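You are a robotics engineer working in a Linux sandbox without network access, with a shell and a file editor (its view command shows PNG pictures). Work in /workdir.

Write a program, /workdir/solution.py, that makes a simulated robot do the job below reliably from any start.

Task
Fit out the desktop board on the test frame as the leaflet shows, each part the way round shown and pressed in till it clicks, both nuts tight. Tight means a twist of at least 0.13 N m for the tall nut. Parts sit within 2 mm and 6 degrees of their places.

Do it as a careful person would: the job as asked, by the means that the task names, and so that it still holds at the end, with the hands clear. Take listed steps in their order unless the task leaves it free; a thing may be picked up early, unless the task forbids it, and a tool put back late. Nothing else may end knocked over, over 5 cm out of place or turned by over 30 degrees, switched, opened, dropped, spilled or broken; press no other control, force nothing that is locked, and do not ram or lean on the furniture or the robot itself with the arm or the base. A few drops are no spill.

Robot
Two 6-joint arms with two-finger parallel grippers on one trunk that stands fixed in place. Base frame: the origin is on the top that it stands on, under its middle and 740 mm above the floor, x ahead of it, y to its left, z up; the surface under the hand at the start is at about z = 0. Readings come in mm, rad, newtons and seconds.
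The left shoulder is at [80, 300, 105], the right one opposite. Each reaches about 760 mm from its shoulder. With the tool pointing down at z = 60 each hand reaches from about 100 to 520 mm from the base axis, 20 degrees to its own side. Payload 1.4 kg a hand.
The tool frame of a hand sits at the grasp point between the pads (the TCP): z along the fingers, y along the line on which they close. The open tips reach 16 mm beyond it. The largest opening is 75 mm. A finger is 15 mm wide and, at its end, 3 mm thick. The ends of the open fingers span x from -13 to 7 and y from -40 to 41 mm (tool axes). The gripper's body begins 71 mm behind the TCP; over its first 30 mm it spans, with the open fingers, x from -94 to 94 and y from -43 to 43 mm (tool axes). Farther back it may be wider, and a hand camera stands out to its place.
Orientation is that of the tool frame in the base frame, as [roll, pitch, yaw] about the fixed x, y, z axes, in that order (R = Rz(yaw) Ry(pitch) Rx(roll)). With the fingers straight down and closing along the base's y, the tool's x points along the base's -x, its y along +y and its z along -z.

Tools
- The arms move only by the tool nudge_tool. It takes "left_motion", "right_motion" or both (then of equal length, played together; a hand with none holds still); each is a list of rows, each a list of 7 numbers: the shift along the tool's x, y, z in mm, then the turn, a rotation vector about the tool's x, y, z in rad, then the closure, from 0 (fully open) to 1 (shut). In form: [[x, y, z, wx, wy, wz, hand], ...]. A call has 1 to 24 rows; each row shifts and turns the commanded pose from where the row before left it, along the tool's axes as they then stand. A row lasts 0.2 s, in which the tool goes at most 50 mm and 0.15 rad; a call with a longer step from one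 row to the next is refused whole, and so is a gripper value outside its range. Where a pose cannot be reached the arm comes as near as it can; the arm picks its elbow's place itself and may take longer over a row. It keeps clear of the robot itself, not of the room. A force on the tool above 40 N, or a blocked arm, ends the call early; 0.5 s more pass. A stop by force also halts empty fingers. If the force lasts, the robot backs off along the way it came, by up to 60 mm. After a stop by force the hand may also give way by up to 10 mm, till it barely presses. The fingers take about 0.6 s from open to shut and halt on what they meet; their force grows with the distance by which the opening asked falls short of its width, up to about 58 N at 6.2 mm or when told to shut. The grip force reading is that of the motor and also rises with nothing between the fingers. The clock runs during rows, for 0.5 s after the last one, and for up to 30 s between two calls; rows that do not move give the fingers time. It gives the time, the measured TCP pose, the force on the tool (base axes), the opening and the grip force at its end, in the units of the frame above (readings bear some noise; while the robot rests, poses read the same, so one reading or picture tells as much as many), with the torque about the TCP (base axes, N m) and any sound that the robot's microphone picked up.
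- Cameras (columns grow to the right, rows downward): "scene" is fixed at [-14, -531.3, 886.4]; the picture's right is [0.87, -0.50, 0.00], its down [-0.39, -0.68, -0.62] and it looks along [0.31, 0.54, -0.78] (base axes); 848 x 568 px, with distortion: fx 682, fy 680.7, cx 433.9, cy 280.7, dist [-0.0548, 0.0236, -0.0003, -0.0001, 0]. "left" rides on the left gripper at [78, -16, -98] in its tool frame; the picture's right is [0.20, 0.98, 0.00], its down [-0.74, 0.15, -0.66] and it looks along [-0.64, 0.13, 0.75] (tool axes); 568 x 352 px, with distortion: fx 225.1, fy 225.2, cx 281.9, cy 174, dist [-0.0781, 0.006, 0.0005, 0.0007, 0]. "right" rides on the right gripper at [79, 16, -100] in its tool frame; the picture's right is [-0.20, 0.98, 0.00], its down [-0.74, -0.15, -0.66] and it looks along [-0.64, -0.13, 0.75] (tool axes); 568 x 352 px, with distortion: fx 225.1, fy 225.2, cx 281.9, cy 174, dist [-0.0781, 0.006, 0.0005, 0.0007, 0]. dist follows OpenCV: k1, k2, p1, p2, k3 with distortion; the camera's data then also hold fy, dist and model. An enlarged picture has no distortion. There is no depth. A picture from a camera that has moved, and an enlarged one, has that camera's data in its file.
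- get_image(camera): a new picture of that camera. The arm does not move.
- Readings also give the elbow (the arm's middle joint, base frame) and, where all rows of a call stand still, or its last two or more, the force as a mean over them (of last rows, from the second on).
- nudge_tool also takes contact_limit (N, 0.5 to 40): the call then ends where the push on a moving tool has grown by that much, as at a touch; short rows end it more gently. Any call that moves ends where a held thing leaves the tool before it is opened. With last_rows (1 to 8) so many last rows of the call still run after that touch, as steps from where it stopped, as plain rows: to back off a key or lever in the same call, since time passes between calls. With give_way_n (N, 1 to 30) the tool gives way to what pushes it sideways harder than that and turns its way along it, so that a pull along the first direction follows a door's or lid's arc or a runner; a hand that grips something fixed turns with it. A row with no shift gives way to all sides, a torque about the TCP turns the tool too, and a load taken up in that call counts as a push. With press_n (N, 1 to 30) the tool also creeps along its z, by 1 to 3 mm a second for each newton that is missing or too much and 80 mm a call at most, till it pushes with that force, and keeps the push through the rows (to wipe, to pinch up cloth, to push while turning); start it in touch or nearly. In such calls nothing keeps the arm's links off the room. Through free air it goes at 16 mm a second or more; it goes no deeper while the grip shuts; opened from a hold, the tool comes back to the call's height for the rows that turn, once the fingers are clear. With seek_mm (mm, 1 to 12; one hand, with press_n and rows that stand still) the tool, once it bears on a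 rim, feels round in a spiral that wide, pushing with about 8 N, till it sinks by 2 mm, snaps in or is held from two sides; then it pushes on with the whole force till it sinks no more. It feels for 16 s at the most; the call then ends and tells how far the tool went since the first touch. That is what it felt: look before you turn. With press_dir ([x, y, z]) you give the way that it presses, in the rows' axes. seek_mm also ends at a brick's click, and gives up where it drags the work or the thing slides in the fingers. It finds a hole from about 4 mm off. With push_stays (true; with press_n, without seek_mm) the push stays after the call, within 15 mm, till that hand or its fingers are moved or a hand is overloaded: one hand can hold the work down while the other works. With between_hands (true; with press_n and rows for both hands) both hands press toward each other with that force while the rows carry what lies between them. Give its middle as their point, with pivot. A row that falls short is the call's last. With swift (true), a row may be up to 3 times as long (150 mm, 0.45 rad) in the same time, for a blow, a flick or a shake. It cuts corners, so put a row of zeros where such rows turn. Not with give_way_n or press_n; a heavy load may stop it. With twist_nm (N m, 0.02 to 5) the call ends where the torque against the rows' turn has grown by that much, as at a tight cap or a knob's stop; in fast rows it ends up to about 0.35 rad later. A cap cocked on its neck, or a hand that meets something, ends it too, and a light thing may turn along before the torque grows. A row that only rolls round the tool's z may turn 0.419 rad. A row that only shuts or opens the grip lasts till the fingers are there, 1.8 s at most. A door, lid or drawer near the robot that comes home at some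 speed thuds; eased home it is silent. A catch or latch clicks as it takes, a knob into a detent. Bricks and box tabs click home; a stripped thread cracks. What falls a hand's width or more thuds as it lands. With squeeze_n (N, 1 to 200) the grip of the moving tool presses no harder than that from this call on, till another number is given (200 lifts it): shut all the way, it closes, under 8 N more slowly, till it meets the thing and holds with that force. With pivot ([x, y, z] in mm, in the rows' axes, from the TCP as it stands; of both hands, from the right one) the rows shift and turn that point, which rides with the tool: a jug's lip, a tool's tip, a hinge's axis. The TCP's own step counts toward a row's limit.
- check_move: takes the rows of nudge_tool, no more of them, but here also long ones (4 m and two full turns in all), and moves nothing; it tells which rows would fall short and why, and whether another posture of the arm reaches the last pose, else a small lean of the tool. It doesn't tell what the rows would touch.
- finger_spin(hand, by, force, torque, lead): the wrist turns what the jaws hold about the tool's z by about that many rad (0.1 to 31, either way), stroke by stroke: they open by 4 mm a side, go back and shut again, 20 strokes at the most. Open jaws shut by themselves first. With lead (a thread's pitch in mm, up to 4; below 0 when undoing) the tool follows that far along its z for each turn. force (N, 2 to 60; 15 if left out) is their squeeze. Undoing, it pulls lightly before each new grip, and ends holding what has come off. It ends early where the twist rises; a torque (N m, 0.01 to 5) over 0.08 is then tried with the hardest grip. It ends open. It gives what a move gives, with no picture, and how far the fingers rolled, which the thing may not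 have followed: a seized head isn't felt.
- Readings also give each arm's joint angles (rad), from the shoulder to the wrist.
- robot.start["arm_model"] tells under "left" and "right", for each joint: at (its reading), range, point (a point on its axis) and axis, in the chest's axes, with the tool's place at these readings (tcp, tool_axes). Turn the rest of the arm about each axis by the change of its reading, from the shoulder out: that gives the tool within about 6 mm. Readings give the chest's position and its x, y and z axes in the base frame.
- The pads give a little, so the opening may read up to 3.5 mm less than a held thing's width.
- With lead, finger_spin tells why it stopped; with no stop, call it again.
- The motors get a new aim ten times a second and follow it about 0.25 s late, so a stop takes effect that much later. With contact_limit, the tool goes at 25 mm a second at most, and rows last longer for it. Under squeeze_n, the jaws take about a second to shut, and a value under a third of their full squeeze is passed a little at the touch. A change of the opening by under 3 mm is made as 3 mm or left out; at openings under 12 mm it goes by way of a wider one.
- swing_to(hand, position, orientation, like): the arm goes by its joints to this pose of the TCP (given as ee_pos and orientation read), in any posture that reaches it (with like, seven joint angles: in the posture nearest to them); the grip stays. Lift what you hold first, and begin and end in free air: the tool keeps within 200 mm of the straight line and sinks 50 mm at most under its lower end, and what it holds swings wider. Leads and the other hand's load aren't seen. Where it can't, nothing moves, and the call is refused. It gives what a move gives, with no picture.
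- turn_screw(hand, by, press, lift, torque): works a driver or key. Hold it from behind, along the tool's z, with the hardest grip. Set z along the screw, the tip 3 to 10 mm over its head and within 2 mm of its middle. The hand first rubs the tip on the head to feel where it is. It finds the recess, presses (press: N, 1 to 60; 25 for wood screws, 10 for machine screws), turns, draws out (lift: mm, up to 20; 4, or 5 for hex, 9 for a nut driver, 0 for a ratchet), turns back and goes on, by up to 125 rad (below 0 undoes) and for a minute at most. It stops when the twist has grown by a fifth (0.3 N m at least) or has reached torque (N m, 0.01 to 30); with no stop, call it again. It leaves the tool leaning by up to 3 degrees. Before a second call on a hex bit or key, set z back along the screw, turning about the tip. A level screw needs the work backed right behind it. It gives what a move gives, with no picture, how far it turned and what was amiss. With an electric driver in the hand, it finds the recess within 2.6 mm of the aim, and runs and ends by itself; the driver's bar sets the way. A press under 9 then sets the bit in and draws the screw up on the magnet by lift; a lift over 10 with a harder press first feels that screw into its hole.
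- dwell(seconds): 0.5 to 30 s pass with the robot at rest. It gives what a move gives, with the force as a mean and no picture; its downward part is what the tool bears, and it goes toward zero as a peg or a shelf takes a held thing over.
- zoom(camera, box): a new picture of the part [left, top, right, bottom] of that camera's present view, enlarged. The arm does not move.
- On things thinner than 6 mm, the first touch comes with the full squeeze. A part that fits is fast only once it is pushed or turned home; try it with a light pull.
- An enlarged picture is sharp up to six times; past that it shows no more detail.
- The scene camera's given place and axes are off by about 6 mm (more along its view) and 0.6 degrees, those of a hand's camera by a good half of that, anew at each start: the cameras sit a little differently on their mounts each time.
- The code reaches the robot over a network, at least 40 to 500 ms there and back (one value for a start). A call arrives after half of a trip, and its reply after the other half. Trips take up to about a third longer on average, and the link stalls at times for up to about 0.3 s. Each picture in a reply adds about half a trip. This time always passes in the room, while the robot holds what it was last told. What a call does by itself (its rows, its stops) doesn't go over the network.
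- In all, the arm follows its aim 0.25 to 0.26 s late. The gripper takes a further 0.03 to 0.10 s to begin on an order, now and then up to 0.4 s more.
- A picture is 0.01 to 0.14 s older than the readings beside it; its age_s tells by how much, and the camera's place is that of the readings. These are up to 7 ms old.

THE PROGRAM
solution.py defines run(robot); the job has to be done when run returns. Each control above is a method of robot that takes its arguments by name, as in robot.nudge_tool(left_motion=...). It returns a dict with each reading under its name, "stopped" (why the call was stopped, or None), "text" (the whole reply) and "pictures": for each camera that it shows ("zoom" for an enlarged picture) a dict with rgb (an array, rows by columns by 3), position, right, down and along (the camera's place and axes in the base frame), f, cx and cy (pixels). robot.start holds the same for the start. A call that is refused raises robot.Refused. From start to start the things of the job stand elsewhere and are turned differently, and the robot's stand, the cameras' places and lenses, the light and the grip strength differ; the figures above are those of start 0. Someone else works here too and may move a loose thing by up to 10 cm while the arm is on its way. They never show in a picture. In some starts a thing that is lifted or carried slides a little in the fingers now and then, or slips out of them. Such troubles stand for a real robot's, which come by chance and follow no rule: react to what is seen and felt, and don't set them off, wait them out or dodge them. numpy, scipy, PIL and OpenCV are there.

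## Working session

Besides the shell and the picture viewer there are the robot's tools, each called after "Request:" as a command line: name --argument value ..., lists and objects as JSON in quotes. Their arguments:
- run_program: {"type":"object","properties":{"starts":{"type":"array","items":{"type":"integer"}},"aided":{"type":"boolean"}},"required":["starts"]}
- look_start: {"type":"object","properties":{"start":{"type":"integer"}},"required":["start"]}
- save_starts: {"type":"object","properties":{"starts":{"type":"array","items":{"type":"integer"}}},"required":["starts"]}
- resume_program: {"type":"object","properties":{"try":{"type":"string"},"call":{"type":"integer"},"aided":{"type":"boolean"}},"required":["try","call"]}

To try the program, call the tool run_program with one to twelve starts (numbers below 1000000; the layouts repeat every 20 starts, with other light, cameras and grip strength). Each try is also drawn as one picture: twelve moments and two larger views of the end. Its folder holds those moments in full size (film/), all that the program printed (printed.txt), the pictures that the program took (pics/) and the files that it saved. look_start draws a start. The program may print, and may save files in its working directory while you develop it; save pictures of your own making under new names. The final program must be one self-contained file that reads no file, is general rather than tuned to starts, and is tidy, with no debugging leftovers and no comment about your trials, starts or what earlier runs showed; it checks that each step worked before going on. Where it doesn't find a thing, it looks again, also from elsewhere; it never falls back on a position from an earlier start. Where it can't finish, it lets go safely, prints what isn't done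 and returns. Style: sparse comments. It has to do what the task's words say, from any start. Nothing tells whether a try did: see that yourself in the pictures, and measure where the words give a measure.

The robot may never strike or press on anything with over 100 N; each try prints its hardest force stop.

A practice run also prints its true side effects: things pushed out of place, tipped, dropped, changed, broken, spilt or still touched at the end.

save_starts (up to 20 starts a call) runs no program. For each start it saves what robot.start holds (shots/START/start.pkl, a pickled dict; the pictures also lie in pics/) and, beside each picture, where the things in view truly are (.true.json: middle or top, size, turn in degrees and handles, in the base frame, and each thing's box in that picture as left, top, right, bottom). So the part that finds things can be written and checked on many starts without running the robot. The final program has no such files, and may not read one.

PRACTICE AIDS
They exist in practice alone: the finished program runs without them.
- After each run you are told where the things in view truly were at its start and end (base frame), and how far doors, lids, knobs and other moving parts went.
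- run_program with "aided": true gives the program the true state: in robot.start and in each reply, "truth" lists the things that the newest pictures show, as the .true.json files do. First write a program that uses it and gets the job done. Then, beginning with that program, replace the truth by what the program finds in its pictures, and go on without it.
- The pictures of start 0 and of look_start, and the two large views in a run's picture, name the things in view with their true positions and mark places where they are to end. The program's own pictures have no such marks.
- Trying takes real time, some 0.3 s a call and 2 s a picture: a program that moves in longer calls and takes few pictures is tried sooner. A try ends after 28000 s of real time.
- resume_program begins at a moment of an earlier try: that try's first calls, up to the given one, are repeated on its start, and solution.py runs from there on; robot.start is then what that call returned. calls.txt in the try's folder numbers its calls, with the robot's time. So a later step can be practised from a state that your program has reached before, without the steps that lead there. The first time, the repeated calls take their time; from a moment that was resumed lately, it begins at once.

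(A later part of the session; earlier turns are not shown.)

```bash
cd /workdir && cat src/d_vision.py src/e_find.py
```

```text
# ---------------------------------------------------------------- vision

POSE_NOISE = np.repeat([0.4, 0.002], 3)


def shading(normals):
    return 0.68 + 0.32 * normals[:, 2:]


class Camera:
    """A pinhole camera at pose C."""

    def __init__(self, C, f, size=(568, 352), c=None):
        self.C, self.f, self.size = C, f, np.array(size, float)
        self.c = self.size / 2 if c is None else np.array(c, float)

    def pixels(self, P):
        return P[..., :2] / np.maximum(P[..., 2:], 1.0) * self.f + self.c

    def project(self, P):
        return self.pixels(app(inv(self.C), P))

    def inside(self, uv, margin=0.0):
        return np.all((uv >= margin) & (uv <= self.size - 1 - margin), -1)

    def cast(self, uv, scene):
        """For each pixel the depth, the index in the scene, the colour and the normal of what it shows."""
        rays = np.c_[(uv - self.c) / self.f, np.ones(len(uv))]
        depth, which = np.full(len(uv), 1e5), np.full(len(uv), -1)
        colour, normal = np.full((len(uv), 3), np.nan), np.zeros((len(uv), 3))
        if not len(uv):
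            return depth, which, colour, normal
        first, last = uv.min(0), uv.max(0)
        for k, (shape, T) in enumerate(scene):
            M = inv(self.C) @ T
            P = app(M, shape.V)
            corners = self.pixels(P)
            low, high = np.minimum.reduceat(corners, shape.starts), np.maximum.reduceat(corners, shape.starts)
            shown = np.all((low <= last) & (high >= first), 1) & (np.maximum.reduceat(P[:, 2], shape.starts) > 1)
            N = shape.N @ M[:3, :3].T
            D = shape.D + N @ M[:3, 3]
            for s in np.flatnonzero(shown):
                f0, f1 = shape.spans[s][2:]
                i = np.flatnonzero((uv[:, 0] >= low[s, 0]) & (uv[:, 0] <= high[s, 0])
                                   & (uv[:, 1] >= low[s, 1]) & (uv[:, 1] <= high[s, 1]))
                if not len(i):
                    continue
                slope = rays[i] @ N[f0:f1].T
                t = D[f0:f1] / np.where(slope == 0, 1e-12, slope)
                entry = np.where(slope < 0, t, -1e9)
                face, near = entry.argmax(1), entry.max(1)
                hit = (near <= np.where(slope >= 0, t, 1e9).min(1)) & (near > 0) & (near < depth[i] + 1e-4)
                i, face = i[hit], face[hit] + f0
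                depth[i], which[i], colour[i] = near[hit], k, shape.colours[face]
                normal[i] = shape.N[face] @ T[:3, :3].T
        return depth, which, colour * shading(normal), normal


class View(Camera):
    """An undistorted picture. Views of one stand share the error of their pose, whose spread is doubt."""

    def __init__(self, picture, C, gain=1.0):
        rgb = np.ascontiguousarray(picture["rgb"])
        super().__init__(C, float(picture["f"]), rgb.shape[1::-1], (picture["cx"], picture["cy"]))
        if picture.get("dist") is not None:
            K = np.array([[self.f, 0, self.c[0]], [0, self.f, self.c[1]], [0, 0, 1]])
            rgb = cv2.undistort(rgb, K, np.array(picture["dist"], float))
        self.rgb = cv2.GaussianBlur(rgb.astype(np.float32) * np.float32(gain / 255), (0, 0), 0.7)
        self.stand, self.doubt, self.rough = object(), np.diag(POSE_NOISE * 1.5), C
        self.own, self.others = [], []

    def hidden_by(self):
        return [(shape, self.C @ T) for shape, T in self.own] + self.others

    def read(self, uv):
        uv = np.asarray(uv, np.float32)
        flat = uv.reshape(-1, 2)
        padded = np.resize(flat, (len(flat) // 512 + 1, 512, 2))
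        out = cv2.remap(self.rgb, padded, None, cv2.INTER_LINEAR, borderMode=cv2.BORDER_REPLICATE)
        return out.reshape(-1, 3)[:len(flat)].reshape(*uv.shape[:-1], 3)


class Edges:
    """Points on the visible edges of the first thing in a scene, and the picture's edges near them."""

    def __init__(self, view, scene, spacing=5.0, most=900):
        shape, T = scene[0]
        self.view, M = view, inv(view.C) @ T
        front = (shape.N @ inv(M)[:3, 3] > shape.D)[shape.faces].sum(1)
        P = app(M, shape.V)
        e = np.flatnonzero((front > 0) & ~(shape.smooth & (front == 2)) & (P[shape.E, 2].min(1) > 20))
        ends = view.pixels(P)[shape.E[e]]
        run = ends[:, 1] - ends[:, 0]
        length = np.linalg.norm(run, axis=1)
        count = np.minimum(length / spacing + np.arange(len(e)) * 0.618 % 1, 600).astype(int)
        k = np.repeat(np.arange(len(e)), count)
        t = (np.arange(len(k)) - np.repeat(np.cumsum(count) - count, count) + 0.5) / count[k]
        ab = shape.E[e[k]]
        X = shape.V[ab[:, 0]] * (1 - t[:, None]) + shape.V[ab[:, 1]] * t[:, None]
        Q = app(M, X)
        uv, n = view.pixels(Q), run[k][:, ::-1] * [1, -1] / length[k, None]
        i = np.flatnonzero(view.inside(uv, 4))
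        if len(i) > 2 * most:
            i = i[np.linspace(0, len(i) - 1, 2 * most).astype(int)]
        m = len(i)
        depth, which, colour, normal = view.cast(np.vstack([uv[i], uv[i] + 1.2 * n[i], uv[i] - 1.2 * n[i]]), scene)
        z, a, b = Q[i, 2], slice(m, 2 * m), slice(2 * m, 3 * m)
        contrast = colour[a] - colour[b]
        strength = np.nan_to_num(np.linalg.norm(contrast, axis=1), nan=0.25)
        crease = np.sum(normal[a] * normal[b], 1) < 0.85
        jump = abs(depth[a] - depth[b]) > 2.5
        covered = ((which[a] > 0) & (depth[a] < z - 2)) | ((which[b] > 0) & (depth[b] < z - 2))
        keep = (depth[:m] > z - 0.15) & ~covered & ((which[a] == 0) | (which[b] == 0))
        keep &= (strength > 0.03) | crease | jump
        i = i[keep]
        self.X, self.uv, self.n, self.ends, self.t = X[i], uv[i], n[i], ab[i], t[i]
        self.sides, self.contrast = (colour[a][keep], colour[b][keep]), np.nan_to_num(contrast[keep])
        self.outline = (which[a] != which[b])[keep]
        self.weight = np.clip(0.25 + 2.5 * strength[keep], 0, 1)
        self.scale = view.f / max(float(np.median(z)) if m else 1e3, 1.0)

    def rate(self, g, i=slice(None)):
        """How well colour gradients g (points by candidates by 3) pass for these edges, from 0 to 1."""
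        size = np.linalg.norm(g, axis=-1) + 1e-6
        want = np.linalg.norm(self.contrast[i], axis=1)[:, None] + 1e-6
        agree = np.einsum("ikc,ic->ik", g, self.contrast[i]) / size / want
        sure = np.clip((want - 0.1) / 0.3, 0, 0.9)
        return size / (size + 0.03 + 0.08 * want) * (1 - sure + sure * np.clip(agree, 0, 1))

    def search(self, reach):
        reach = int(np.clip(np.ceil(reach), 3, 80))
        s = np.arange(-reach - 2, reach + 3.0)
        line, along = self.uv[:, None] + s[:, None] * self.n[:, None], self.n[:, None, ::-1] * [1.3, -1.3]
        profile = (self.view.read(line - along) + self.view.read(line) + self.view.read(line + along)) / 3
        g = profile[:, 2:] - profile[:, :-2]
        size = np.linalg.norm(g, axis=2)
        a, b, c = size[:, :-2], size[:, 1:-1], size[:, 2:]
        score = np.where((b > a) & (b >= c) & (b > 0.018) & self.view.inside(line[:, 2:-2], 1),
                         self.rate(g[:, 1:-1]), 0)
        offset = s[2:-2] + np.clip(0.5 * (a - c) / np.minimum(a - 2 * b + c, -1e-9), -0.5, 0.5)
        best = np.argsort(-score * np.exp(-0.5 * (offset / reach) ** 2), 1)[:, :4]
        self.score = np.take_along_axis(score, best, 1)
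        self.aims = np.sum(self.uv * self.n, 1)[:, None] + np.take_along_axis(offset, best, 1)
        return self

    def pull(self, M, blur):
        """Weighted misfits in pixels at the camera-from-thing pose M, and their slopes for a small step of M."""
        Q = app(M, self.X)
        miss = np.sum(self.view.pixels(Q) * self.n, 1)[:, None] - self.aims
        like = self.score ** 2 * np.exp(-0.5 * (miss / blur) ** 2)
        total = like.sum(1)
        g = np.c_[self.n, -np.sum(self.n * Q[:, :2], 1) / Q[:, 2]] * (self.view.f / Q[:, 2:]) @ M[:3, :3]
        return (np.sum(like * miss, 1) / (total + 1e-12), self.weight * total / (total + 0.04),
                np.c_[g, np.cross(self.X, g)])

    def match(self, M, blur=1.3):
        """The weight of the points that lie on an edge of the picture, and that of all."""
        miss = np.sum(self.view.pixels(app(M, self.X)) * self.n, 1)[:, None] - self.aims
        hit = np.max(np.minimum(self.score / 0.55, 1) * np.exp(-0.5 * (miss / blur) ** 2), 1, initial=0)
        return np.array([hit @ self.weight, self.weight.sum()])

    def slide(self, reach):
        """The shift in the picture, of up to reach pixels, that puts most points on edges."""
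        if len(self.X) < 10:
            return np.zeros(2)
        i = np.linspace(0, len(self.X) - 1, min(len(self.X), 260)).astype(int)
        stride = max(1.0, reach / 16)
        grid = np.arange(-reach, reach + 0.1, stride)
        moves = np.stack(np.meshgrid(grid, grid), -1).reshape(-1, 2)
        at, n = self.uv[i, None] + moves, self.n[i, None] * max(1.0, 0.7 * stride)
        fit = self.rate(self.view.read(at + n) - self.view.read(at - n), i) * self.view.inside(at)
        total = self.weight[i] @ fit ** 2
        return moves[np.argmax(total * (1 - 0.06 * np.sum(moves ** 2, 1) / reach ** 2))]


def solve(edges, relative, x, blurs):
    """Gauss-Newton: the values x, of unit spread, for which relative(x) lays the edges on the pictures."""
    for blur in blurs:
        now = relative(x)
        moved = np.array([relative(x + 1e-4 * d) for d in np.eye(len(x))])
        H, b = np.eye(len(x)), x.copy()
        for k, (e, M) in enumerate(zip(edges, now)):
            if len(e.X):
                D = inv(M) @ moved[:, k]
                px = max(blur * e.scale, 0.9)
                miss, weight, J = e.pull(M, px)
                J = J @ np.c_[D[:, :3, 3], D[:, 2, 1], D[:, 0, 2], D[:, 1, 0]].T / 1e-4
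                weight = weight / (1.2 + 0.6 * px) ** 2
                H, b = H + J.T @ (J * weight[:, None]), b + J.T @ (miss * weight)
        x = x - np.linalg.solve(H, b)
    return x, np.linalg.inv(H)


def stages(start, end=0.25):
    """Blurs in mm, from coarse to fine."""
    return np.geomspace(max(start, end), end, 2 + int(np.log(max(start / end, 1)) / np.log(1.9)))


def share(matches):
    hit, total = np.sum([np.zeros(2), *matches], 0)
    return hit / (total + 3)


def fit_camera(view, doubt, blur, scene):
    """Moves a view so that the fixtures lie on its picture. Gives the share of edges met, and the covariance."""
    start, x = view.C, np.zeros(6)
    for b in stages(blur, 0.3):
        edges = Edges(view, [(FIXTURES, HERE)] + scene + view.hidden_by())
        x, covariance = solve([edges.search(2.5 * b * edges.scale)], lambda x: [inv(start @ step(doubt @ x))], x,
                              [b, b, 0.8 * b, 0.6 * b])
        view.C = start @ step(doubt @ x)
    return share([edges.match(inv(view.C))]), doubt @ covariance @ doubt.T


def greenness(rgb):
    return np.log((rgb[..., 1] + 0.02) / (np.maximum(rgb[..., 0], rgb[..., 2]) + 0.02))


def plane(low, high, cell, z):
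    x, y = np.meshgrid(*(np.arange(a, b, cell) for a, b in zip(low, high)), indexing="ij")
    return np.stack([x, y, np.broadcast_to(z, x.shape)], -1)


def find_mat(view):
    """Where the green mat with the test frame on it seems to lie, as a level pose."""
    cell, span = 4.0, np.array([200, 300])
    P = plane(-span - 220, span + 220, cell, MAT_Z)
    uv = view.project(P)
    seen = np.clip((greenness(view.read(uv)) - 0.07) / 0.04, -1, 1) * view.inside(uv)
    best = []
    for yaw in np.radians(np.arange(-18, 19, 2)):
        x, y = np.moveaxis(plane(-span, span, cell, 0) @ rz(yaw), -1, 0)[:2]
        green = (ground((x, y)) == MAT_Z) & ((abs(x) > 104) | (abs(y) > 124))
        score = cv2.matchTemplate(seen.astype(np.float32), np.where(green, 1, -0.5).astype(np.float32), cv2.TM_CCORR)
        i = np.unravel_index(score.argmax(), score.shape)
        best.append((score[i], yaw, *(np.array(i) * cell - 220)))
    _, yaw, x, y = max(best)
    return pose(rz(yaw), (x, y, 0))


# ---------------------------------------------------------------- finding parts

def alike(rgb, colour):
    """How well pixels pass for a colour, from 0 to 1."""
    d = np.log(rgb + 0.08) - np.log(np.asarray(colour, np.float32) + 0.08)
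    light = (d[..., 0] + d[..., 1] + d[..., 2]) / 3
    tint = d[..., 0] ** 2 + d[..., 1] ** 2 + d[..., 2] ** 2 - 3 * light ** 2
    vivid = np.ptp(colour, axis=-1)
    return 1 / (1 + light ** 2 / 0.2 + tint / (0.02 + 0.35 * vivid ** 2)) ** 1.5


def spread_of(T, move, lift, lean, turn):
    """The spread of a pose, along and about level and upright axes."""
    return np.kron(np.eye(2), T[:3, :3].T) * [move, move, lift, lean, lean, turn]


class Fit:
    """A shape's pose T, fitted to views together with their own poses.

    With anchor, the views are also laid on the fixtures. A held shape moves with the camera of the stand rider.
    """

    def __init__(self, shape, T, spread, views, scene, blur, anchor=False, rider=None, finest=0.25):
        self.shape, self.views, self.scene = shape, views, scene
        stands = {view.stand: view for view in views}
        centre = shift(shape.centre)

        def poses(x):
            moves = {stand: view.rough @ step(view.doubt @ x[6 * k + 6:6 * k + 12]) @ inv(view.rough)
                     for k, (stand, view) in enumerate(stands.items())}
            part = moves.get(rider, HERE) @ T @ centre @ step(spread @ x[:6]) @ inv(centre)
            return part, [moves[view.stand] @ view.rough for view in views]

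        def relative(x):
            part, cameras = poses(x)
            back = inv(np.array(cameras))
            return np.concatenate([back @ part, back][:1 + anchor])

        def settle(x):
            self.T, cameras = poses(x)
            for view, C in zip(views, cameras):
                view.C = C

        x = np.zeros(6 + 6 * len(stands))
        for b in stages(blur, finest):
            settle(x)
            edges = [Edges(view, self.stack(view), 4, 400) for view in views]
            if anchor:
                edges += [Edges(view, self.stack(view, 1), 6, 400) for view in views]
            x, covariance = solve([e.search(2.5 * b * e.scale) for e in edges], relative, x, [b, b, 0.8 * b, 0.6 * b])
        settle(x)
        matches = [e.match(M) for e, M in zip(edges, relative(x))]
        self.edges, self.anchored = share(matches[:len(views)]), share(matches[len(views):])
        self.spread = spread @ np.linalg.cholesky(covariance[:6, :6])
        self.colours = self.colour_share()
        self.quality = self.edges * self.colours ** 0.5

    def stack(self, view, first=0):
        things = [(self.shape, self.T), (FIXTURES, HERE)]
        return [things[first], things[1 - first]] + self.scene + view.hidden_by()

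    def colour_share(self):
        """How much better the shape's colours explain the pictures than what is behind it, patch by patch."""
        scores, tints = [], []
        for view in self.views:
            corners = np.clip(view.project(app(self.T, self.shape.V)), 0, view.size - 1)
            uv = np.stack(np.meshgrid(*np.linspace(corners.min(0), corners.max(0), 44).T), -1).reshape(-1, 2)
            _, which, colour, normal = view.cast(uv, self.stack(view))
            shown = (which == 0) & view.inside(uv, 2)
            rgb, behind = view.read(uv[shown]), view.cast(uv[shown], self.stack(view)[1:])[2]
            own, other = alike(rgb, colour[shown]), np.nan_to_num(alike(rgb, behind))
            scores.append(1.3 * own / (own + 0.3 + other * (1 - alike(behind, colour[shown]) ** 2).clip(0, 1)))
            tints.append(np.round((colour / shading(normal))[shown] @ [100, 1e4, 1e6]))
        _, patch, sizes = np.unique(np.concatenate(tints), return_inverse=True, return_counts=True)
        weights = (np.minimum(sizes / 8, 1) * sizes ** -0.6)[patch]
        return float(np.nan_to_num(np.concatenate(scores), nan=0.5) @ weights / (weights.sum() + 1e-9))


class Relief:
    """Maps of edges and colours at a stack of heights over the bench, from views taken from above."""
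    CELL, LAYER, BINS = 2.0, 3.0, 6
    PALETTE = np.array([GREEN, ORANGE, WHITE, STEEL, BLACK, RED, YELLOW, GOLD, BLUE], np.float32)

    def __init__(self, views, low, high):
        self.P = plane(low, high, self.CELL, 0).astype(np.float32)
        self.P[..., 2] = cv2.GaussianBlur(ground(np.moveaxis(self.P, -1, 0)), (0, 0), 6)
        self.views, self.layers = views, {}
        self.sources = [self.source(view) for view in views]

    @staticmethod
    def source(view):
        """The picture, smoothed to the maps' grain, and how much each pixel counts."""
        uv = np.stack(np.meshgrid(*(np.arange(0, n, 8.0) for n in view.size)), -1)
        rays = np.insert((uv - view.c) / view.f, 2, 1, -1) @ view.C[:3, :3].T
        steep = np.clip(-rays[..., 2] / np.linalg.norm(rays, axis=-1), 0, 1)
        clear = (view.cast(uv.reshape(-1, 2), view.hidden_by())[1] < 0).reshape(steep.shape)
        clear = cv2.erode(clear.astype(np.uint8), np.ones((3, 3)), borderValue=0)
        weight = cv2.resize((clear * steep ** 6).astype(np.float32), view.rgb.shape[1::-1])
        return np.dstack([cv2.GaussianBlur(view.rgb, (0, 0), 0.5 * view.f / (view.C[2, 3] - MAT_Z)), weight])

    def layer(self, k):
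        if k not in self.layers:
            total = np.zeros((self.BINS + len(self.PALETTE), *self.P.shape[:2]), np.float32)
            weights = np.full(self.P.shape[:2], 0.02, np.float32)
            for view, source in zip(self.views, self.sources):
                uv = view.project(self.P + k * self.LAYER * EZ).astype(np.float32)
                flat = cv2.remap(source, uv, None, cv2.INTER_LINEAR)
                j, i, m, n = cv2.boundingRect(np.uint8(flat[..., 3] > 0.02))
                if min(m, n) > 3:
                    window = np.s_[..., i:i + n, j:j + m]
                    rgb, weight = flat[i:i + n, j:j + m, :3], flat[window[1:] + (3,)]
                    total[window] += weight * np.array(self.edge_maps(rgb) + self.colour_maps(rgb))
                    weights[window] += weight
            self.layers[k] = np.uint8(255 * total / weights)
        return self.layers[k]

    def colour_maps(self, rgb):
        other = 0.3 + alike(rgb, PINK) + 0.5 * alike(rgb, MAT)
        return [1.3 * own / (own + other) for own in (alike(rgb, colour) for colour in self.PALETTE)]

    def edge_maps(self, rgb):
        sharp = np.log(rgb + 0.15)
        sharp -= 0.8 * cv2.GaussianBlur(sharp, (0, 0), 2)
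        gx, gy = (cv2.Sobel(sharp, -1, 1 - k, k, scale=0.25) for k in (1, 0))
        xx, xy, yy = (np.einsum("ijc,ijc->ij", a, b) for a, b in ((gx, gx), (gx, gy), (gy, gy)))
        total = xx + yy + 1e-9
        strength = total / (total + 0.04)
        return [strength * ((xx * c * c + 2 * xy * c * s + yy * s * s) / total) ** 3
                for c, s in rz(np.arange(self.BINS) * PI / self.BINS)[:, :2, 0].astype(np.float32)]

    def pattern(self, shape, T):
        """What a lying shape shows from above: edge points with their directions, and points with their colours."""
        size, P, tints = 4 * shape.radius + 60, [], []
        uv = plane((0, 0), (size, size), 2 + shape.radius / 6, 0)[..., :2].reshape(-1, 2)
        for lean in rx(0.45), rx(-0.45), ry(0.45), ry(-0.45), UP:
            camera = Camera(pose(lean) @ pose(DOWN, (0, 0, 2000)), 4000, (size, size))
            depth, which, colour, normal = camera.cast(uv, [(shape, T)])
            P.append(app(camera.C, np.insert((uv - camera.c) / camera.f, 2, 1, 1) * depth[:, None])[which == 0])
            tints.append(np.linalg.norm((colour / shading(normal))[which == 0, None] - self.PALETTE, axis=-1).argmin(1))
        P, tints, edges = np.vstack(P), np.concatenate(tints), Edges(camera, [(shape, T)], 3 + shape.radius / 6)
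        patches = [np.flatnonzero(tints == k) for k in np.unique(tints)]
        i = np.concatenate([i[np.linspace(0, len(i) - 1, int(1.3 * len(i) ** 0.4)).astype(int)] for i in patches])
        j = np.searchsorted(np.cumsum(edges.weight), np.linspace(0, 0.999, 70) * edges.weight.sum())
        X, n = app(T, edges.X[j]), edges.n[j] @ camera.C[:3, :2].T
        around = np.vstack([X + 5 * n, X - 5 * n])
        around = around[cKDTree(P[:, :2]).query(around[:, :2])[0] > 4][::2]
        nearest = tints[cKDTree(P).query(around)[1]]
        return X, np.arctan2(n[:, 1], n[:, 0]), P[i], tints[i] + self.BINS, around, nearest + self.BINS

    def mean(self, P, channels):
        """The mean of the maps at points P, for each place of their origin."""
        total = np.zeros(self.P.shape[:2], np.uint16)
        rows, columns = total.shape
        for (i, j, k), channel in zip(np.rint(P / [self.CELL, self.CELL, self.LAYER]).astype(int), channels):
            if abs(i) < rows and abs(j) < columns:
                total[max(-i, 0):rows - max(i, 0), max(-j, 0):columns - max(j, 0)] += self.layer(
                    max(k, 0))[channel, max(i, 0):rows - max(-i, 0), max(j, 0):columns - max(-j, 0)]
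        return total / np.float32(255 * len(P))

    def free(self, scene):
        """Where no thing of a scene lies."""
        taken = np.zeros(self.P.shape[:2], np.uint8)
        for shape, T in scene:
            V = np.int32(np.rint((app(T, shape.V) - self.P[0, 0])[:, 1::-1] / self.CELL))
            for v0, v1, *_ in shape.spans:
                cv2.fillConvexPoly(taken, cv2.convexHull(V[v0:v1]), 1)
        return taken == 0

    def guesses(self, part, allowed, count):
        """The likeliest poses of a part whose middle lies where allowed."""
        found, shape = [], part.shape
        for rest in part.rests:
            T = pose(rest, -rest @ shape.centre)
            T[2, 3] -= app(T, shape.V)[:, 2].min()
            X, directions, P, tints, around, nearest = self.pattern(shape, T)
            span = 2 * PI / (part.turns if abs(rest[2, 2]) > 0.99 else 1)
            n = int(span * np.max(np.linalg.norm(X[:, :2], axis=1)) / 4.5) + 1
            for yaw in np.arange(n) * span / n:
                bins = np.rint((directions + yaw) * self.BINS / PI).astype(int) % self.BINS
                colours = self.mean(P @ rz(-yaw), tints) - 0.6 * self.mean(around @ rz(-yaw), nearest)
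                score = self.mean(X @ rz(-yaw), bins) * colours * allowed
                for _ in range(3):
                    _, best, _, (j, i) = cv2.minMaxLoc(score)
                    found.append((best, pose(rz(yaw), self.P[i, j]) @ T))
                    cv2.circle(score, (j, i), 8, 0, -1)
        kept = []
        for best, T in sorted(found, key=lambda f: -f[0]):
            near = [gap(T @ shift(shape.centre), K @ shift(shape.centre)) for _, K in kept]
            near = [turn for distance, turn in near if distance < 12]
            if len(kept) < count and len(near) < 4 and min(near, default=PI) > 0.6:
                kept.append((best, T))
        return [T for _, T in kept]


def best_views(views, shape, T, scene, count):
    """The views that show a thing best."""
    P, rated = app(T, shape.cloud(shape.radius / 2)), []
    for view in views:
        Q = app(inv(view.C), P)
        uv = view.pixels(Q)
        shown = np.mean(view.inside(uv, 4) & (view.cast(uv, scene + view.hidden_by())[0] > Q[:, 2] - 4))
        if shown > 0.15:
            rated.append((shown * view.f * (view.C[2, 3] - T[2, 3]) / norm(Q.mean(0)) ** 2, view))
    return [view for _, view in sorted(rated, key=lambda r: -r[0])[:count]]


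def try_pose(shape, T, views, scene, blur=2.5, finest=0.7):
    """A fit from a rough pose, marked down where it floats or sinks into something."""
    fit = Fit(shape, T, spread_of(T, blur + 1, blur + 1, 0.25, 0.2), views, scene, blur, finest=finest)
    room = clearance(app(fit.T, shape.cloud(4)), scene + [(FIXTURES, HERE)], 20)
    fit.quality *= np.interp(room, [-9, -5, 4, 10], [0.4, 1, 1, 0.5])
    return fit


def search(part, relief, scene, allowed):
    """Fits of a part in its holders and at its likeliest other places, the best first."""
    allowed = allowed * relief.free(scene[1:]) * np.where(relief.free([(HOLDERS, HERE)]), 1, 0.7).astype(np.float32)
    guesses = [pose(rz(turn), holder) for holder in part.holders for turn in (0, PI)[:1 + part.turns % 2]]
    guesses = [T for T in guesses if clearance(app(T, part.shape.centre)[None], scene[1:], 1) > 0]
    guesses += relief.guesses(part, allowed, 12 if part.shape.radius < 30 else 6)
    fits = [try_pose(part.shape, T, views, scene) for T in guesses
            if (views := best_views(relief.views, part.shape, T, scene, 3))]
    return sorted(fits, key=lambda fit: -fit.quality)
```

```bash
cd /workdir && cat src/f_arm.py src/g_rig.py src/h_survey.py
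```

```text
# ---------------------------------------------------------------- arms

JOINT_LOW = np.array([-2.58, -1.535, 0.035, -1.535, 0.035, -2.059])
JOINT_HIGH = np.array([3.019, 2.059, 3.054, 1.535, 3.106, 2.059])
UPPER, FORE, BEND, WRIST, TCP = 264.0, np.hypot(60, 245), np.arctan2(60, 245), 74.0, np.array([44, 0, 166.35])
OPEN = 75.0
# Spreads of the arm's errors: joint offsets, base pose, camera mount, and the sag of four joints.
ERROR_SPREAD = np.r_[[0.025] * 5, 0.04, 20, 20, 3, 0.007, 0.007, 0.05, [0.5] * 3, [0.004] * 3, 8e-4, 15e-4, 5e-3, 5e-3]
SAG = np.array([17e-4, 35e-4, 12e-3, 15e-3])


def chain(side, q):
    """Shoulder, elbow, the two wrist joints and the tool's pose, in the base frame."""
    R = rz(side * q[..., 0])
    shoulder = np.array([60, -300 * side, 105]) + 20 * R[..., 0]
    elbow = shoulder + UPPER * (R @ ry(q[..., 1]))[..., 2]
    wrist = elbow + FORE * (R @ ry(q[..., 1] + q[..., 2] - BEND))[..., 2]
    R = R @ ry(q[..., 1] + q[..., 2] + q[..., 3])
    flange = wrist + WRIST * R[..., 2]
    R = R @ rx(side * (q[..., 4] - PI / 2)) @ rz(side * q[..., 5])
    return shoulder, elbow, wrist, flange, pose(R, flange + R @ TCP)


def inverse(side, T):
    """The joint angles for tool poses in the base frame; NaN where they are too far."""
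    R = T[..., :3, :3]
    w = T[..., :3, 3] - R @ TCP - [60, -300 * side, 105]
    yaw = np.arctan2(w[..., 1], w[..., 0])
    R = rz(-yaw) @ R
    pitch = np.arctan2(R[..., 0, 2], R[..., 2, 2]) % (2 * PI)
    R = ry(-pitch) @ R
    r, z = np.hypot(w[..., 0], w[..., 1]) - 20 - WRIST * np.sin(pitch), w[..., 2] - WRIST * np.cos(pitch)
    k = (r * r + z * z - UPPER ** 2 - FORE ** 2) / (2 * UPPER * FORE)
    bend = np.arccos(np.where(abs(k) < 1, k, np.nan))
    lift = np.arctan2(r, z) - np.arctan2(FORE * np.sin(bend), UPPER + FORE * np.cos(bend))
    return np.stack([side * yaw, lift, bend + BEND, pitch - lift - bend - BEND,
                     PI / 2 + side * np.arctan2(-R[..., 1, 2], R[..., 2, 2]),
                     side * np.arctan2(-R[..., 0, 1], R[..., 0, 0])], -1)


def gravity(q):
    """The weight's rough torque on joints two to five, in N m."""
    pitch, lean = q[..., 1] + q[..., 2] + q[..., 3], q[..., 4] - PI / 2
    wrist = (0.9 + 0.64 * np.cos(lean)) * np.sin(pitch)
    elbow = wrist + 4.8 * np.sin(q[..., 1] + q[..., 2] - BEND)
    return np.stack([elbow + 7.9 * np.sin(q[..., 1]), elbow, wrist, 0.64 * np.sin(lean) * np.cos(pitch)], -1)


def strain(q):
    """How awkward postures are; infinite where they are out of range."""
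    room = np.minimum(q - JOINT_LOW, JOINT_HIGH - q)
    room[..., 2] = np.minimum(room[..., 2], (q[..., 2] - BEND - 0.3) / 2)
    room[..., 4] -= 0.25
    cost = np.sum(np.maximum(0, 1 - room / 0.3) ** 2, -1)
    return np.where(np.all(room > 0.04, -1), cost, np.inf)


def camera_pose(picture):
    u, _, v = np.linalg.svd(np.column_stack([picture["right"], picture["down"], picture["along"]]))
    return pose(u @ v, picture["position"])


class Arm:
    """One arm: its readings, what its camera has taught about their errors, and a fix for the place it is at."""
    fix = HERE

    def __init__(self, name, start):
        self.name, self.side = name, 1 if name == "right" else -1
        self.take(start)
        self.lens = start["pictures"][name]
        self.mount = self.stated_mount = inv(self.reading) @ camera_pose(self.lens)
        self.rough_base = shift(-330, 0, TABLE_Z)
        self.errors, self.sightings = np.zeros(len(ERROR_SPREAD)), []
        self.gain = np.ones(3, np.float32)
        self.closure = 0.0
        self.load = self.other = None

    def place(self, reading):
        self.reading, q = reading, inverse(self.side, reading)
        if np.all(abs(q - self.q) < 0.1):
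            self.q = q

    def take(self, reply):
        self.q = np.delete(np.array(reply[self.name + "_joint angles"], float), 2)
        self.place(pose(Rotation.from_euler("xyz", reply[self.name + "_orientation"]).as_matrix(),
                        reply[self.name + "_ee_pos"]))
        self.opening = max(float(reply[self.name + "_opening"]), 0.0)
        self.force = np.array(reply.get(self.name + "_mean force", reply[self.name + "_force"]), float)

    def droop(self, q):
        return self.errors[:6] + np.insert((SAG + self.errors[18:]) * gravity(q), [0, 4], 0, -1)

    @property
    def base(self):
        return self.fix @ self.rough_base @ step(self.errors[6:12])

    @property
    def eye(self):
        """The camera in the tool frame."""
        return self.mount @ step(self.errors[12:18])

    @property
    def tool(self):
        return self.tool_at(self.q)

    def tool_at(self, q):
        return self.base @ chain(self.side, q + self.droop(q))[-1]

    def joints(self, T):
        """The readings at which the tool truly stands at T."""
        q = inverse(self.side, inv(self.base) @ T)
        return q - self.droop(q - self.droop(q))

    def balls(self, q):
        """Centres of balls that cover the links, from the elbow's side to the wrist."""
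        shoulder, elbow, wrist, flange, _ = chain(self.side, q + self.droop(q))
        knee = elbow + rz(self.side * q[0]) @ ry(q[1] + q[2]) @ [-60, 0, 30]
        return app(self.base, np.vstack([np.linspace(shoulder, elbow, 7), np.linspace(knee, wrist, 7),
                                         (wrist + flange) / 2, flange]))

    def learn(self, C, covariance):
        """Refits the errors with one more measured camera pose."""
        self.sightings.append((self.q, C, np.linalg.inv(np.linalg.cholesky(covariance + np.diag(POSE_NOISE ** 2)))))
        Q, seen, white = map(np.array, zip(*self.sightings))

        def misfit(x):
            self.errors = x * ERROR_SPREAD
            D = inv(seen) @ self.tool_at(Q) @ self.eye
            miss = np.c_[D[:, :3, 3], Rotation.from_matrix(D[:, :3, :3]).as_rotvec()]
            miss = (white @ miss[..., None])[..., 0]
            return np.r_[(miss / (1 + np.sum(miss ** 2, 1, keepdims=True) / 20) ** 0.25).ravel(), x]

        return misfit(least_squares(misfit, self.errors / ERROR_SPREAD, max_nfev=30).x)

    def doubt(self):
        """The covariance of the camera's present pose, in its own axes."""
        best, Q = self.errors, np.array([self.q] + [s[0] for s in self.sightings])
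        back, slopes = inv(self.tool_at(Q) @ self.eye), []
        for change in np.diag(ERROR_SPREAD):
            self.errors = best + 1e-3 * change
            D = back @ self.tool_at(Q) @ self.eye
            slopes.append(np.c_[D[:, :3, 3], D[:, 2, 1], D[:, 0, 2], D[:, 1, 0]] / 1e-3)
        self.errors, J = best, np.stack(slopes, -1)
        H = np.eye(len(best)) + sum((s[2] @ j).T @ (s[2] @ j) for s, j in zip(self.sightings, J[1:]))
        return J[0] @ np.linalg.solve(H, J[0].T) + np.diag(POSE_NOISE ** 2)


class Posture:
    """The room that an arm takes at readings q; a load is a shape and its pose in the tool frame."""
    LINK = 42.0

    def __init__(self, arm, q, opening, load=None):
        self.tool, self.balls = arm.tool_at(q), arm.balls(q)
        self.hand = self.cloud = app(self.tool, hand_cloud(arm.side, opening))
        self.shapes = [(hand_model(arm.side, round(opening)), self.tool)]
        if load:
            self.shapes.append((load[0], self.tool @ load[1]))
            self.cloud = np.vstack([self.hand, app(self.tool @ load[1], load[0].cloud(4))])

    def from_balls(self, balls):
        return float(np.min(np.linalg.norm(self.cloud[::3, None] - balls, axis=-1))) - self.LINK

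    def room(self, scene, reach):
        return min(clearance(self.cloud, scene, reach), self.from_balls(self.balls[2:12]),
                   clearance(self.balls[8:], scene, reach + self.LINK) - self.LINK)

    def links_apart(self, other):
        links = np.min(np.linalg.norm(self.balls[:, None] - other.balls, axis=-1)) - 2 * self.LINK
        return min(links, self.from_balls(other.balls), other.from_balls(self.balls)) - 10

    def apart(self, other, reach):
        return min(self.links_apart(other), clearance(self.cloud, other.shapes, reach))


# ---------------------------------------------------------------- moving and looking

SAFE_Z, MARGIN = 50.0, 12.0


class Trouble(Exception):
    """A step did not work."""


def outlooks():
    """Ways from a target to the camera, and camera turns that show it clear of the fingers, ahead or to a side."""
    k = np.arange(150)
    height, around = 1 - 0.85 * k / len(k), 2.4 * k
    ways = np.c_[np.sqrt(1 - height ** 2) * np.cos(around), np.sqrt(1 - height ** 2) * np.sin(around), height]
    local = np.array([rz(roll) @ swing((aside, -0.42, 1), EZ) for aside in (0, -0.6, 0.6)
                      for roll in np.arange(14) * PI / 7])
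    return np.repeat(ways, len(local), 0), np.concatenate([swing(EZ, -way) @ local for way in ways])


WAYS, OUTLOOKS = outlooks()


class Rig:
    """The robot's controls, with collision-checked moves."""

    def __init__(self, robot):
        self.robot, self.things, self.chance = robot, [], np.random.default_rng(0)
        self.left, self.right = self.arms = Arm("left", robot.start), Arm("right", robot.start)
        self.left.other, self.right.other = self.right, self.left
        self.heard = []

    def call(self, control, **arguments):
        try:
            reply = getattr(self.robot, control)(**arguments)
        except self.robot.Refused as refusal:
            raise Trouble(f"{control} was refused: {refusal}") from refusal
        if "left_ee_pos" in reply:
            for arm in self.arms:
                arm.take(reply)
        return reply

    def loose(self, *but):
        return [(t.shape, t.T) for t in self.things if t.T is not None and t.holder is None and t not in but]

    def scene(self, *but):
        return [(FIXTURES, HERE), (TABLE, HERE), (BACKDROP, HERE), (STAND, self.left.base)] + self.loose(*but)

    @staticmethod
    def posture(arm, q=None):
        return Posture(arm, arm.q if q is None else q, arm.opening, arm.load and (arm.load.shape, arm.load.in_hand))

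    def play(self, arm, path, **options):
        """Moves through joint readings, one row each."""
        poses = [arm.reading, *chain(arm.side, np.array(path))[-1]]
        rows = [[*map(float, twist(inv(A) @ B)), arm.closure] for A, B in zip(poses, poses[1:])]
        for i in range(0, len(rows), 24):
            reply = self.call("nudge_tool", **{arm.name + "_motion": rows[i:i + 24]}, **options)
            if reply["stopped"]:
                break
        return reply

    def line(self, arm, T, stride=25.0, rest=0, **options):
        """Moves the tool straight to T."""
        start = arm.tool
        distance, turn = gap(start, T)
        n = int(max(distance / stride, turn / 0.12)) + 1
        path = arm.joints(np.array([blend(start, T, min(k / n, 1)) for k in range(1, n + rest + 1)]))
        if not np.all((path > JOINT_LOW) & (path < JOINT_HIGH)):
            raise Trouble(f"the {arm.name} arm cannot go straight there")
        return self.play(arm, path, **options)

    def jaws(self, arm, opening, **options):
        arm.closure = float(np.clip(1 - opening / OPEN, 0, 1))
        return self.call("nudge_tool", **{arm.name + "_motion": [[0, 0, 0, 0, 0, 0, arm.closure]]}, **options)

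    @staticmethod
    def divide(arm, corners, stride, turn):
        """Joint readings along a way through corners, in steps of at most stride mm and turn rad."""
        fine = np.vstack([np.linspace(a, b, 40) for a, b in zip(corners, corners[1:])])
        T = chain(arm.side, fine)[-1]
        D = inv(T[:-1]) @ T[1:]
        steps = np.maximum(np.linalg.norm(D[:, :3, 3], axis=1) / stride,
                           Rotation.from_matrix(D[:, :3, :3]).magnitude() / turn)
        along = np.r_[0, np.cumsum(steps)]
        marks = np.linspace(0, along[-1], int(along[-1]) + 2)
        return np.array([np.interp(marks, along, q) for q in fine.T]).T

    def route(self, arm, goal):
        """Corners of a free way to the readings goal, which climbs steeply from low ends."""
        scene, other = self.scene(), self.posture(arm.other)

        def survey(q):
            posture = self.posture(arm, q)
            return np.array([min(posture.room(scene, MARGIN), posture.apart(other, MARGIN)), posture.cloud[:, 2].min()])

        def free(corners):
            path = self.divide(arm, corners, 10, 0.08)
            for k in sorted(range(1, len(path) - 1), key=lambda k: -(k & -k)):
                least = np.minimum(ends[0] + k * slope, ends[1] + (len(path) - 1 - k) * slope)
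                if np.any(survey(path[k]) < np.minimum(least, [MARGIN - 2, SAFE_Z])):
                    return False
            return True

        def raised(q, by):
            lifted = arm.joints(shift(0, 0, by) @ arm.tool_at(q))
            return lifted if np.isfinite(strain(lifted)) else q - [0, by / 400, 0, 0, 0, 0]

        ends, slope = [survey(q) - [1.5, 6] for q in (arm.q, goal)], np.array([1.0, 3.5])
        middle = (arm.q + goal) / 2
        vias = [[]] + [via for by in (40, 80, 140) for via in (
            [raised(middle, by)], [raised(goal, by)], [raised(arm.q, by)], [raised(arm.q, by), raised(goal, by)])]
        for k in range(150):
            detour = middle + self.chance.normal(0, 0.2 + k / 300, 6) - [0, 0.2, 0, 0, 0, 0]
            vias.append([raised(arm.q, 50), detour, raised(goal, 50)] if k % 3 else [detour])
        for via in vias:
            if all(np.isfinite(strain(q)) for q in via) and free([arm.q, *via, goal]):
                return [arm.q, *via, goal]
        return None

    def travel(self, arm, goal):
        corners = self.route(arm, goal)
        if corners is None:
            raise Trouble(f"no free way for the {arm.name} arm")
        stopped = self.play(arm, self.divide(arm, corners, 45, 0.14)[1:])["stopped"]
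        arm.fix = HERE
        if stopped:
            raise Trouble(f"the {arm.name} arm was stopped: {stopped}")

    def park(self, arm):
        """Takes an arm out of the other one's way."""
        goal = np.array([-0.45, 0.05, 1.25, 1.45, PI / 2, 0])
        if np.max(abs(goal - arm.q)[:3]) > 0.15:
            self.travel(arm, goal)

    def viewpoint(self, arm, points, distances, cost, but=()):
        """Readings from which the camera sees the points, by least cost(directions to the camera, readings)."""
        centre = (points.min(0) + points.max(0)) / 2
        C = np.concatenate([pose(OUTLOOKS, centre + d * WAYS) for d in distances])
        q, ways = arm.joints(C @ inv(arm.eye)), np.tile(WAYS, (len(distances), 1))
        total = strain(q) + cost(ways, q) + 0.15 * np.max(abs(q - arm.q), 1) + 2 * np.sum(ways * C[:, :3, 2], 1) + 2
        total += np.repeat(0.25 * np.arange(len(distances)), len(OUTLOOKS))
        scene, other, best = self.scene(), self.posture(arm.other), (np.inf, None)
        cover = self.loose(*but) + [(FIXTURES, HERE)] + other.shapes[:1]
        for k in np.argsort(np.nan_to_num(total, nan=np.inf))[:600]:
            if not total[k] < best[0]:
                break
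            posture = self.posture(arm, q[k])
            if (posture.cloud[:, 2].min() > 25 and posture.room(scene, 20) >= 20
                    and posture.apart(other, 25) >= 25):
                best = min(best, (total[k] + 3 * self.hidden(C[k], points, cover, other.balls), k))
        if best[1] is None:
            raise Trouble(f"the {arm.name} camera finds no place to look from")
        return q[best[1]]

    @staticmethod
    def hidden(C, points, cover, balls):
        """The share of the points that a camera at C cannot see."""
        camera, P = Camera(C, 225.0), app(inv(C), points)
        behind = camera.cast(camera.pixels(P), cover)[0] < P[:, 2] - 2
        B = app(inv(C), balls)
        t = np.clip(P @ B.T / np.sum(P * P, 1, keepdims=True), 0, 1)
        return np.mean(behind | (np.linalg.norm(t[..., None] * P[:, None] - B, axis=-1).min(1) < Posture.LINK))

    def snap(self, arm, box=None, stand=None):
        """A picture from the arm's camera, of the box if given."""
        if box is None:
            picture = self.call("get_image", camera=arm.name)["pictures"][arm.name]
        else:
            picture = self.call("zoom", camera=arm.name, box=[int(round(b)) for b in box])["pictures"]["zoom"]
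        arm.place(camera_pose(picture) @ inv(arm.stated_mount))
        view = View(picture, arm.tool @ arm.eye, arm.gain)
        view.arm, view.stand = arm, stand or view.stand
        view.own = [(hand_model(arm.side, round(2 * arm.opening) / 2, True), inv(arm.eye))]
        view.others = [(hand_model(arm.other.side, round(arm.other.opening)), arm.other.tool)]
        return view

    def shoot(self, arm, points, spare=8.0, stand=None):
        """A picture enlarged on the points, with spare mm around them."""
        lens, P = arm.lens, app(inv(arm.tool @ arm.eye), points)
        P[:, 2] = np.maximum(P[:, 2], 0.6 * np.hypot(P[:, 0], P[:, 1]))
        K = np.array([[lens["f"], 0, lens["cx"]], [0, lens["f"], lens["cy"]], [0, 0, 1]])
        size = np.array(lens["rgb"].shape[1::-1], float)
        uv = cv2.projectPoints(P, np.zeros(3), np.zeros(3), K, np.array(lens["dist"], float))[0][:, 0]
        pad = spare * lens["f"] / P[:, 2].mean()
        low, high = np.clip(uv.min(0) - pad, 0, size), np.clip(uv.max(0) + pad, 0, size)
        half = size / 2 * np.clip(np.max((high - low) / size), 1 / 6, 0.95)
        centre = np.clip((low + high) / 2, half, size - half)
        return self.snap(arm, [*(centre - half), *(centre + half)], stand)


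# ---------------------------------------------------------------- calibration and survey

# Targets on an arm's own side: x, y, distance, the way to the camera, and the wrist's roll.
BOARD_LOOKS = ((0, 10, 250, (-0.3, 0.3, 1), -1.3), (0, 0, 220, (-0.9, 0.2, 1), -0.2), (0, 10, 230, (0, 0.9, 1), 1.3))
AREA_LOOKS = ((-140, 80, 270, (0, 0, 1), 0.8), (30, 220, 260, (0, 0, 1), 0.8), (20, 390, 260, (0, 0, 1), 0.8),
              (-130, 410, 250, (0, 0.2, 1), 1.2), (-130, 240, 250, (0.1, 0, 1), -1.2), (-20, 300, 280, (0, 0, 1), -1.2))


class Surveyor(Rig):
    """Learns the arms' errors from pictures of the fingers and the board."""

    def look_down(self, arm, x, y, distance, way, roll):
        way, target = unit(np.array(way) * [1, -arm.side, 1]), np.array([[x, -arm.side * y, 10]])
        self.travel(arm, self.viewpoint(arm, target, [distance, distance - 45],
                                        lambda ways, q: 8 * (1 - ways @ way) + 0.5 * abs(q[:, 5] - roll)))
        return target

    def fit_mount(self, arm):
        """Finds the camera's true place on the hand from the fingers' outlines."""
        spread, views, found = np.array([4, 4, 7, 0.006, 0.006, 0.006]), [], []
        for opening in 30, OPEN:
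            self.jaws(arm, opening)
            views.append(self.snap(arm, [154, 110, 414, 271]))
        behind = (TABLE, pose(rx(PI), (0, 0, 200)))
        for depth in -1.3, 0, 1.3:
            x = np.array([0, 0, depth, 0, 0, 0])
            for blur in stages(4, 0.2):
                for view in views:
                    view.C = arm.stated_mount @ step(spread * x)
                edges = [Edges(view, [(view.own[0][0], HERE), behind], 4) for view in views]
                edges = [e.search(2.5 * blur * e.scale) for e in edges]
                x = solve(edges, lambda x: [inv(arm.stated_mount @ step(spread * x))] * len(edges), x, [blur] * 4)[0]
            mount = arm.stated_mount @ step(spread * x)
            found.append((share([e.match(inv(mount)) for e in edges]), depth, mount))
        quality, _, mount = max(found)
        if quality > 0.6:
            arm.mount = mount
        return quality > 0.6

    def register(self, arm, view):
        """Fits a view to the fixtures and lets the arm learn from it."""
        start, doubt, found = view.C, arm.doubt(), []
        edges = Edges(view, [(FIXTURES, HERE)] + self.loose() + view.hidden_by())
        slid = edges.slide(22 * edges.scale)[::-1] * [1, -1] / view.f
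        for turn in (0, 0), slid, (0.04, 0), (-0.04, 0), (0, 0.04), (0, -0.04):
            blur = float(np.sqrt(np.trace(doubt[:3, :3]) + 250 ** 2 * np.trace(doubt[3:, 3:])))
            view.C = start @ pose(rmat([*turn, 0]))
            found.append((*fit_camera(view, 3 * np.linalg.cholesky(doubt), min(0.7 * blur, 8), self.loose()), view.C))
            if found[-1][0] > 0.66:
                break
            doubt = doubt + np.diag(np.repeat([3, 0.01], 3) ** 2)
        quality, covariance, C = max(found, key=lambda f: f[0])
        if quality > 0.56:
            arm.learn(C, covariance)
        view.C = view.rough = C if quality > 0.56 else start
        return quality > 0.56

    def meet_board(self, arm):
        """The first sight of the board, and of the arm's own fingers."""
        for way in (-0.25, 0.1, 1), (-0.2, 0.4, 1), (-0.6, 0.3, 1), (-0.3, -0.1, 1), (0, 0.7, 1):
            self.look_down(arm, 0, 0, 380, way, 0)
            view = self.snap(arm)
            green = view.rgb[greenness(view.rgb) > 0.1]
            if len(green) > 2000:
                arm.gain *= np.float32(np.array(MAT) / np.median(green, 0))
            if arm.mount is arm.stated_mount and not self.fit_mount(arm):
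                continue
            view = self.snap(arm)
            mat = find_mat(view)
            arm.rough_base = inv(mat) @ arm.rough_base
            view.C = arm.tool @ arm.eye
            if norm(mat[:3, 3]) < 45 and self.register(arm, view):
                return
        raise Trouble("the board is not to be seen")

    def survey(self, arm, looks):
        views = []
        for look in looks:
            views.append(self.shoot(arm, self.look_down(arm, *look), 125))
            self.register(arm, views[-1])
        return views

    def calibrate(self):
        views = []
        self.park(self.right)
        for arm in self.arms:
            self.meet_board(arm)
            if not arm.other.sightings:
                arm.other.rough_base = arm.base
            views += self.survey(arm, BOARD_LOOKS + AREA_LOOKS)
            self.park(arm)
        return views
```

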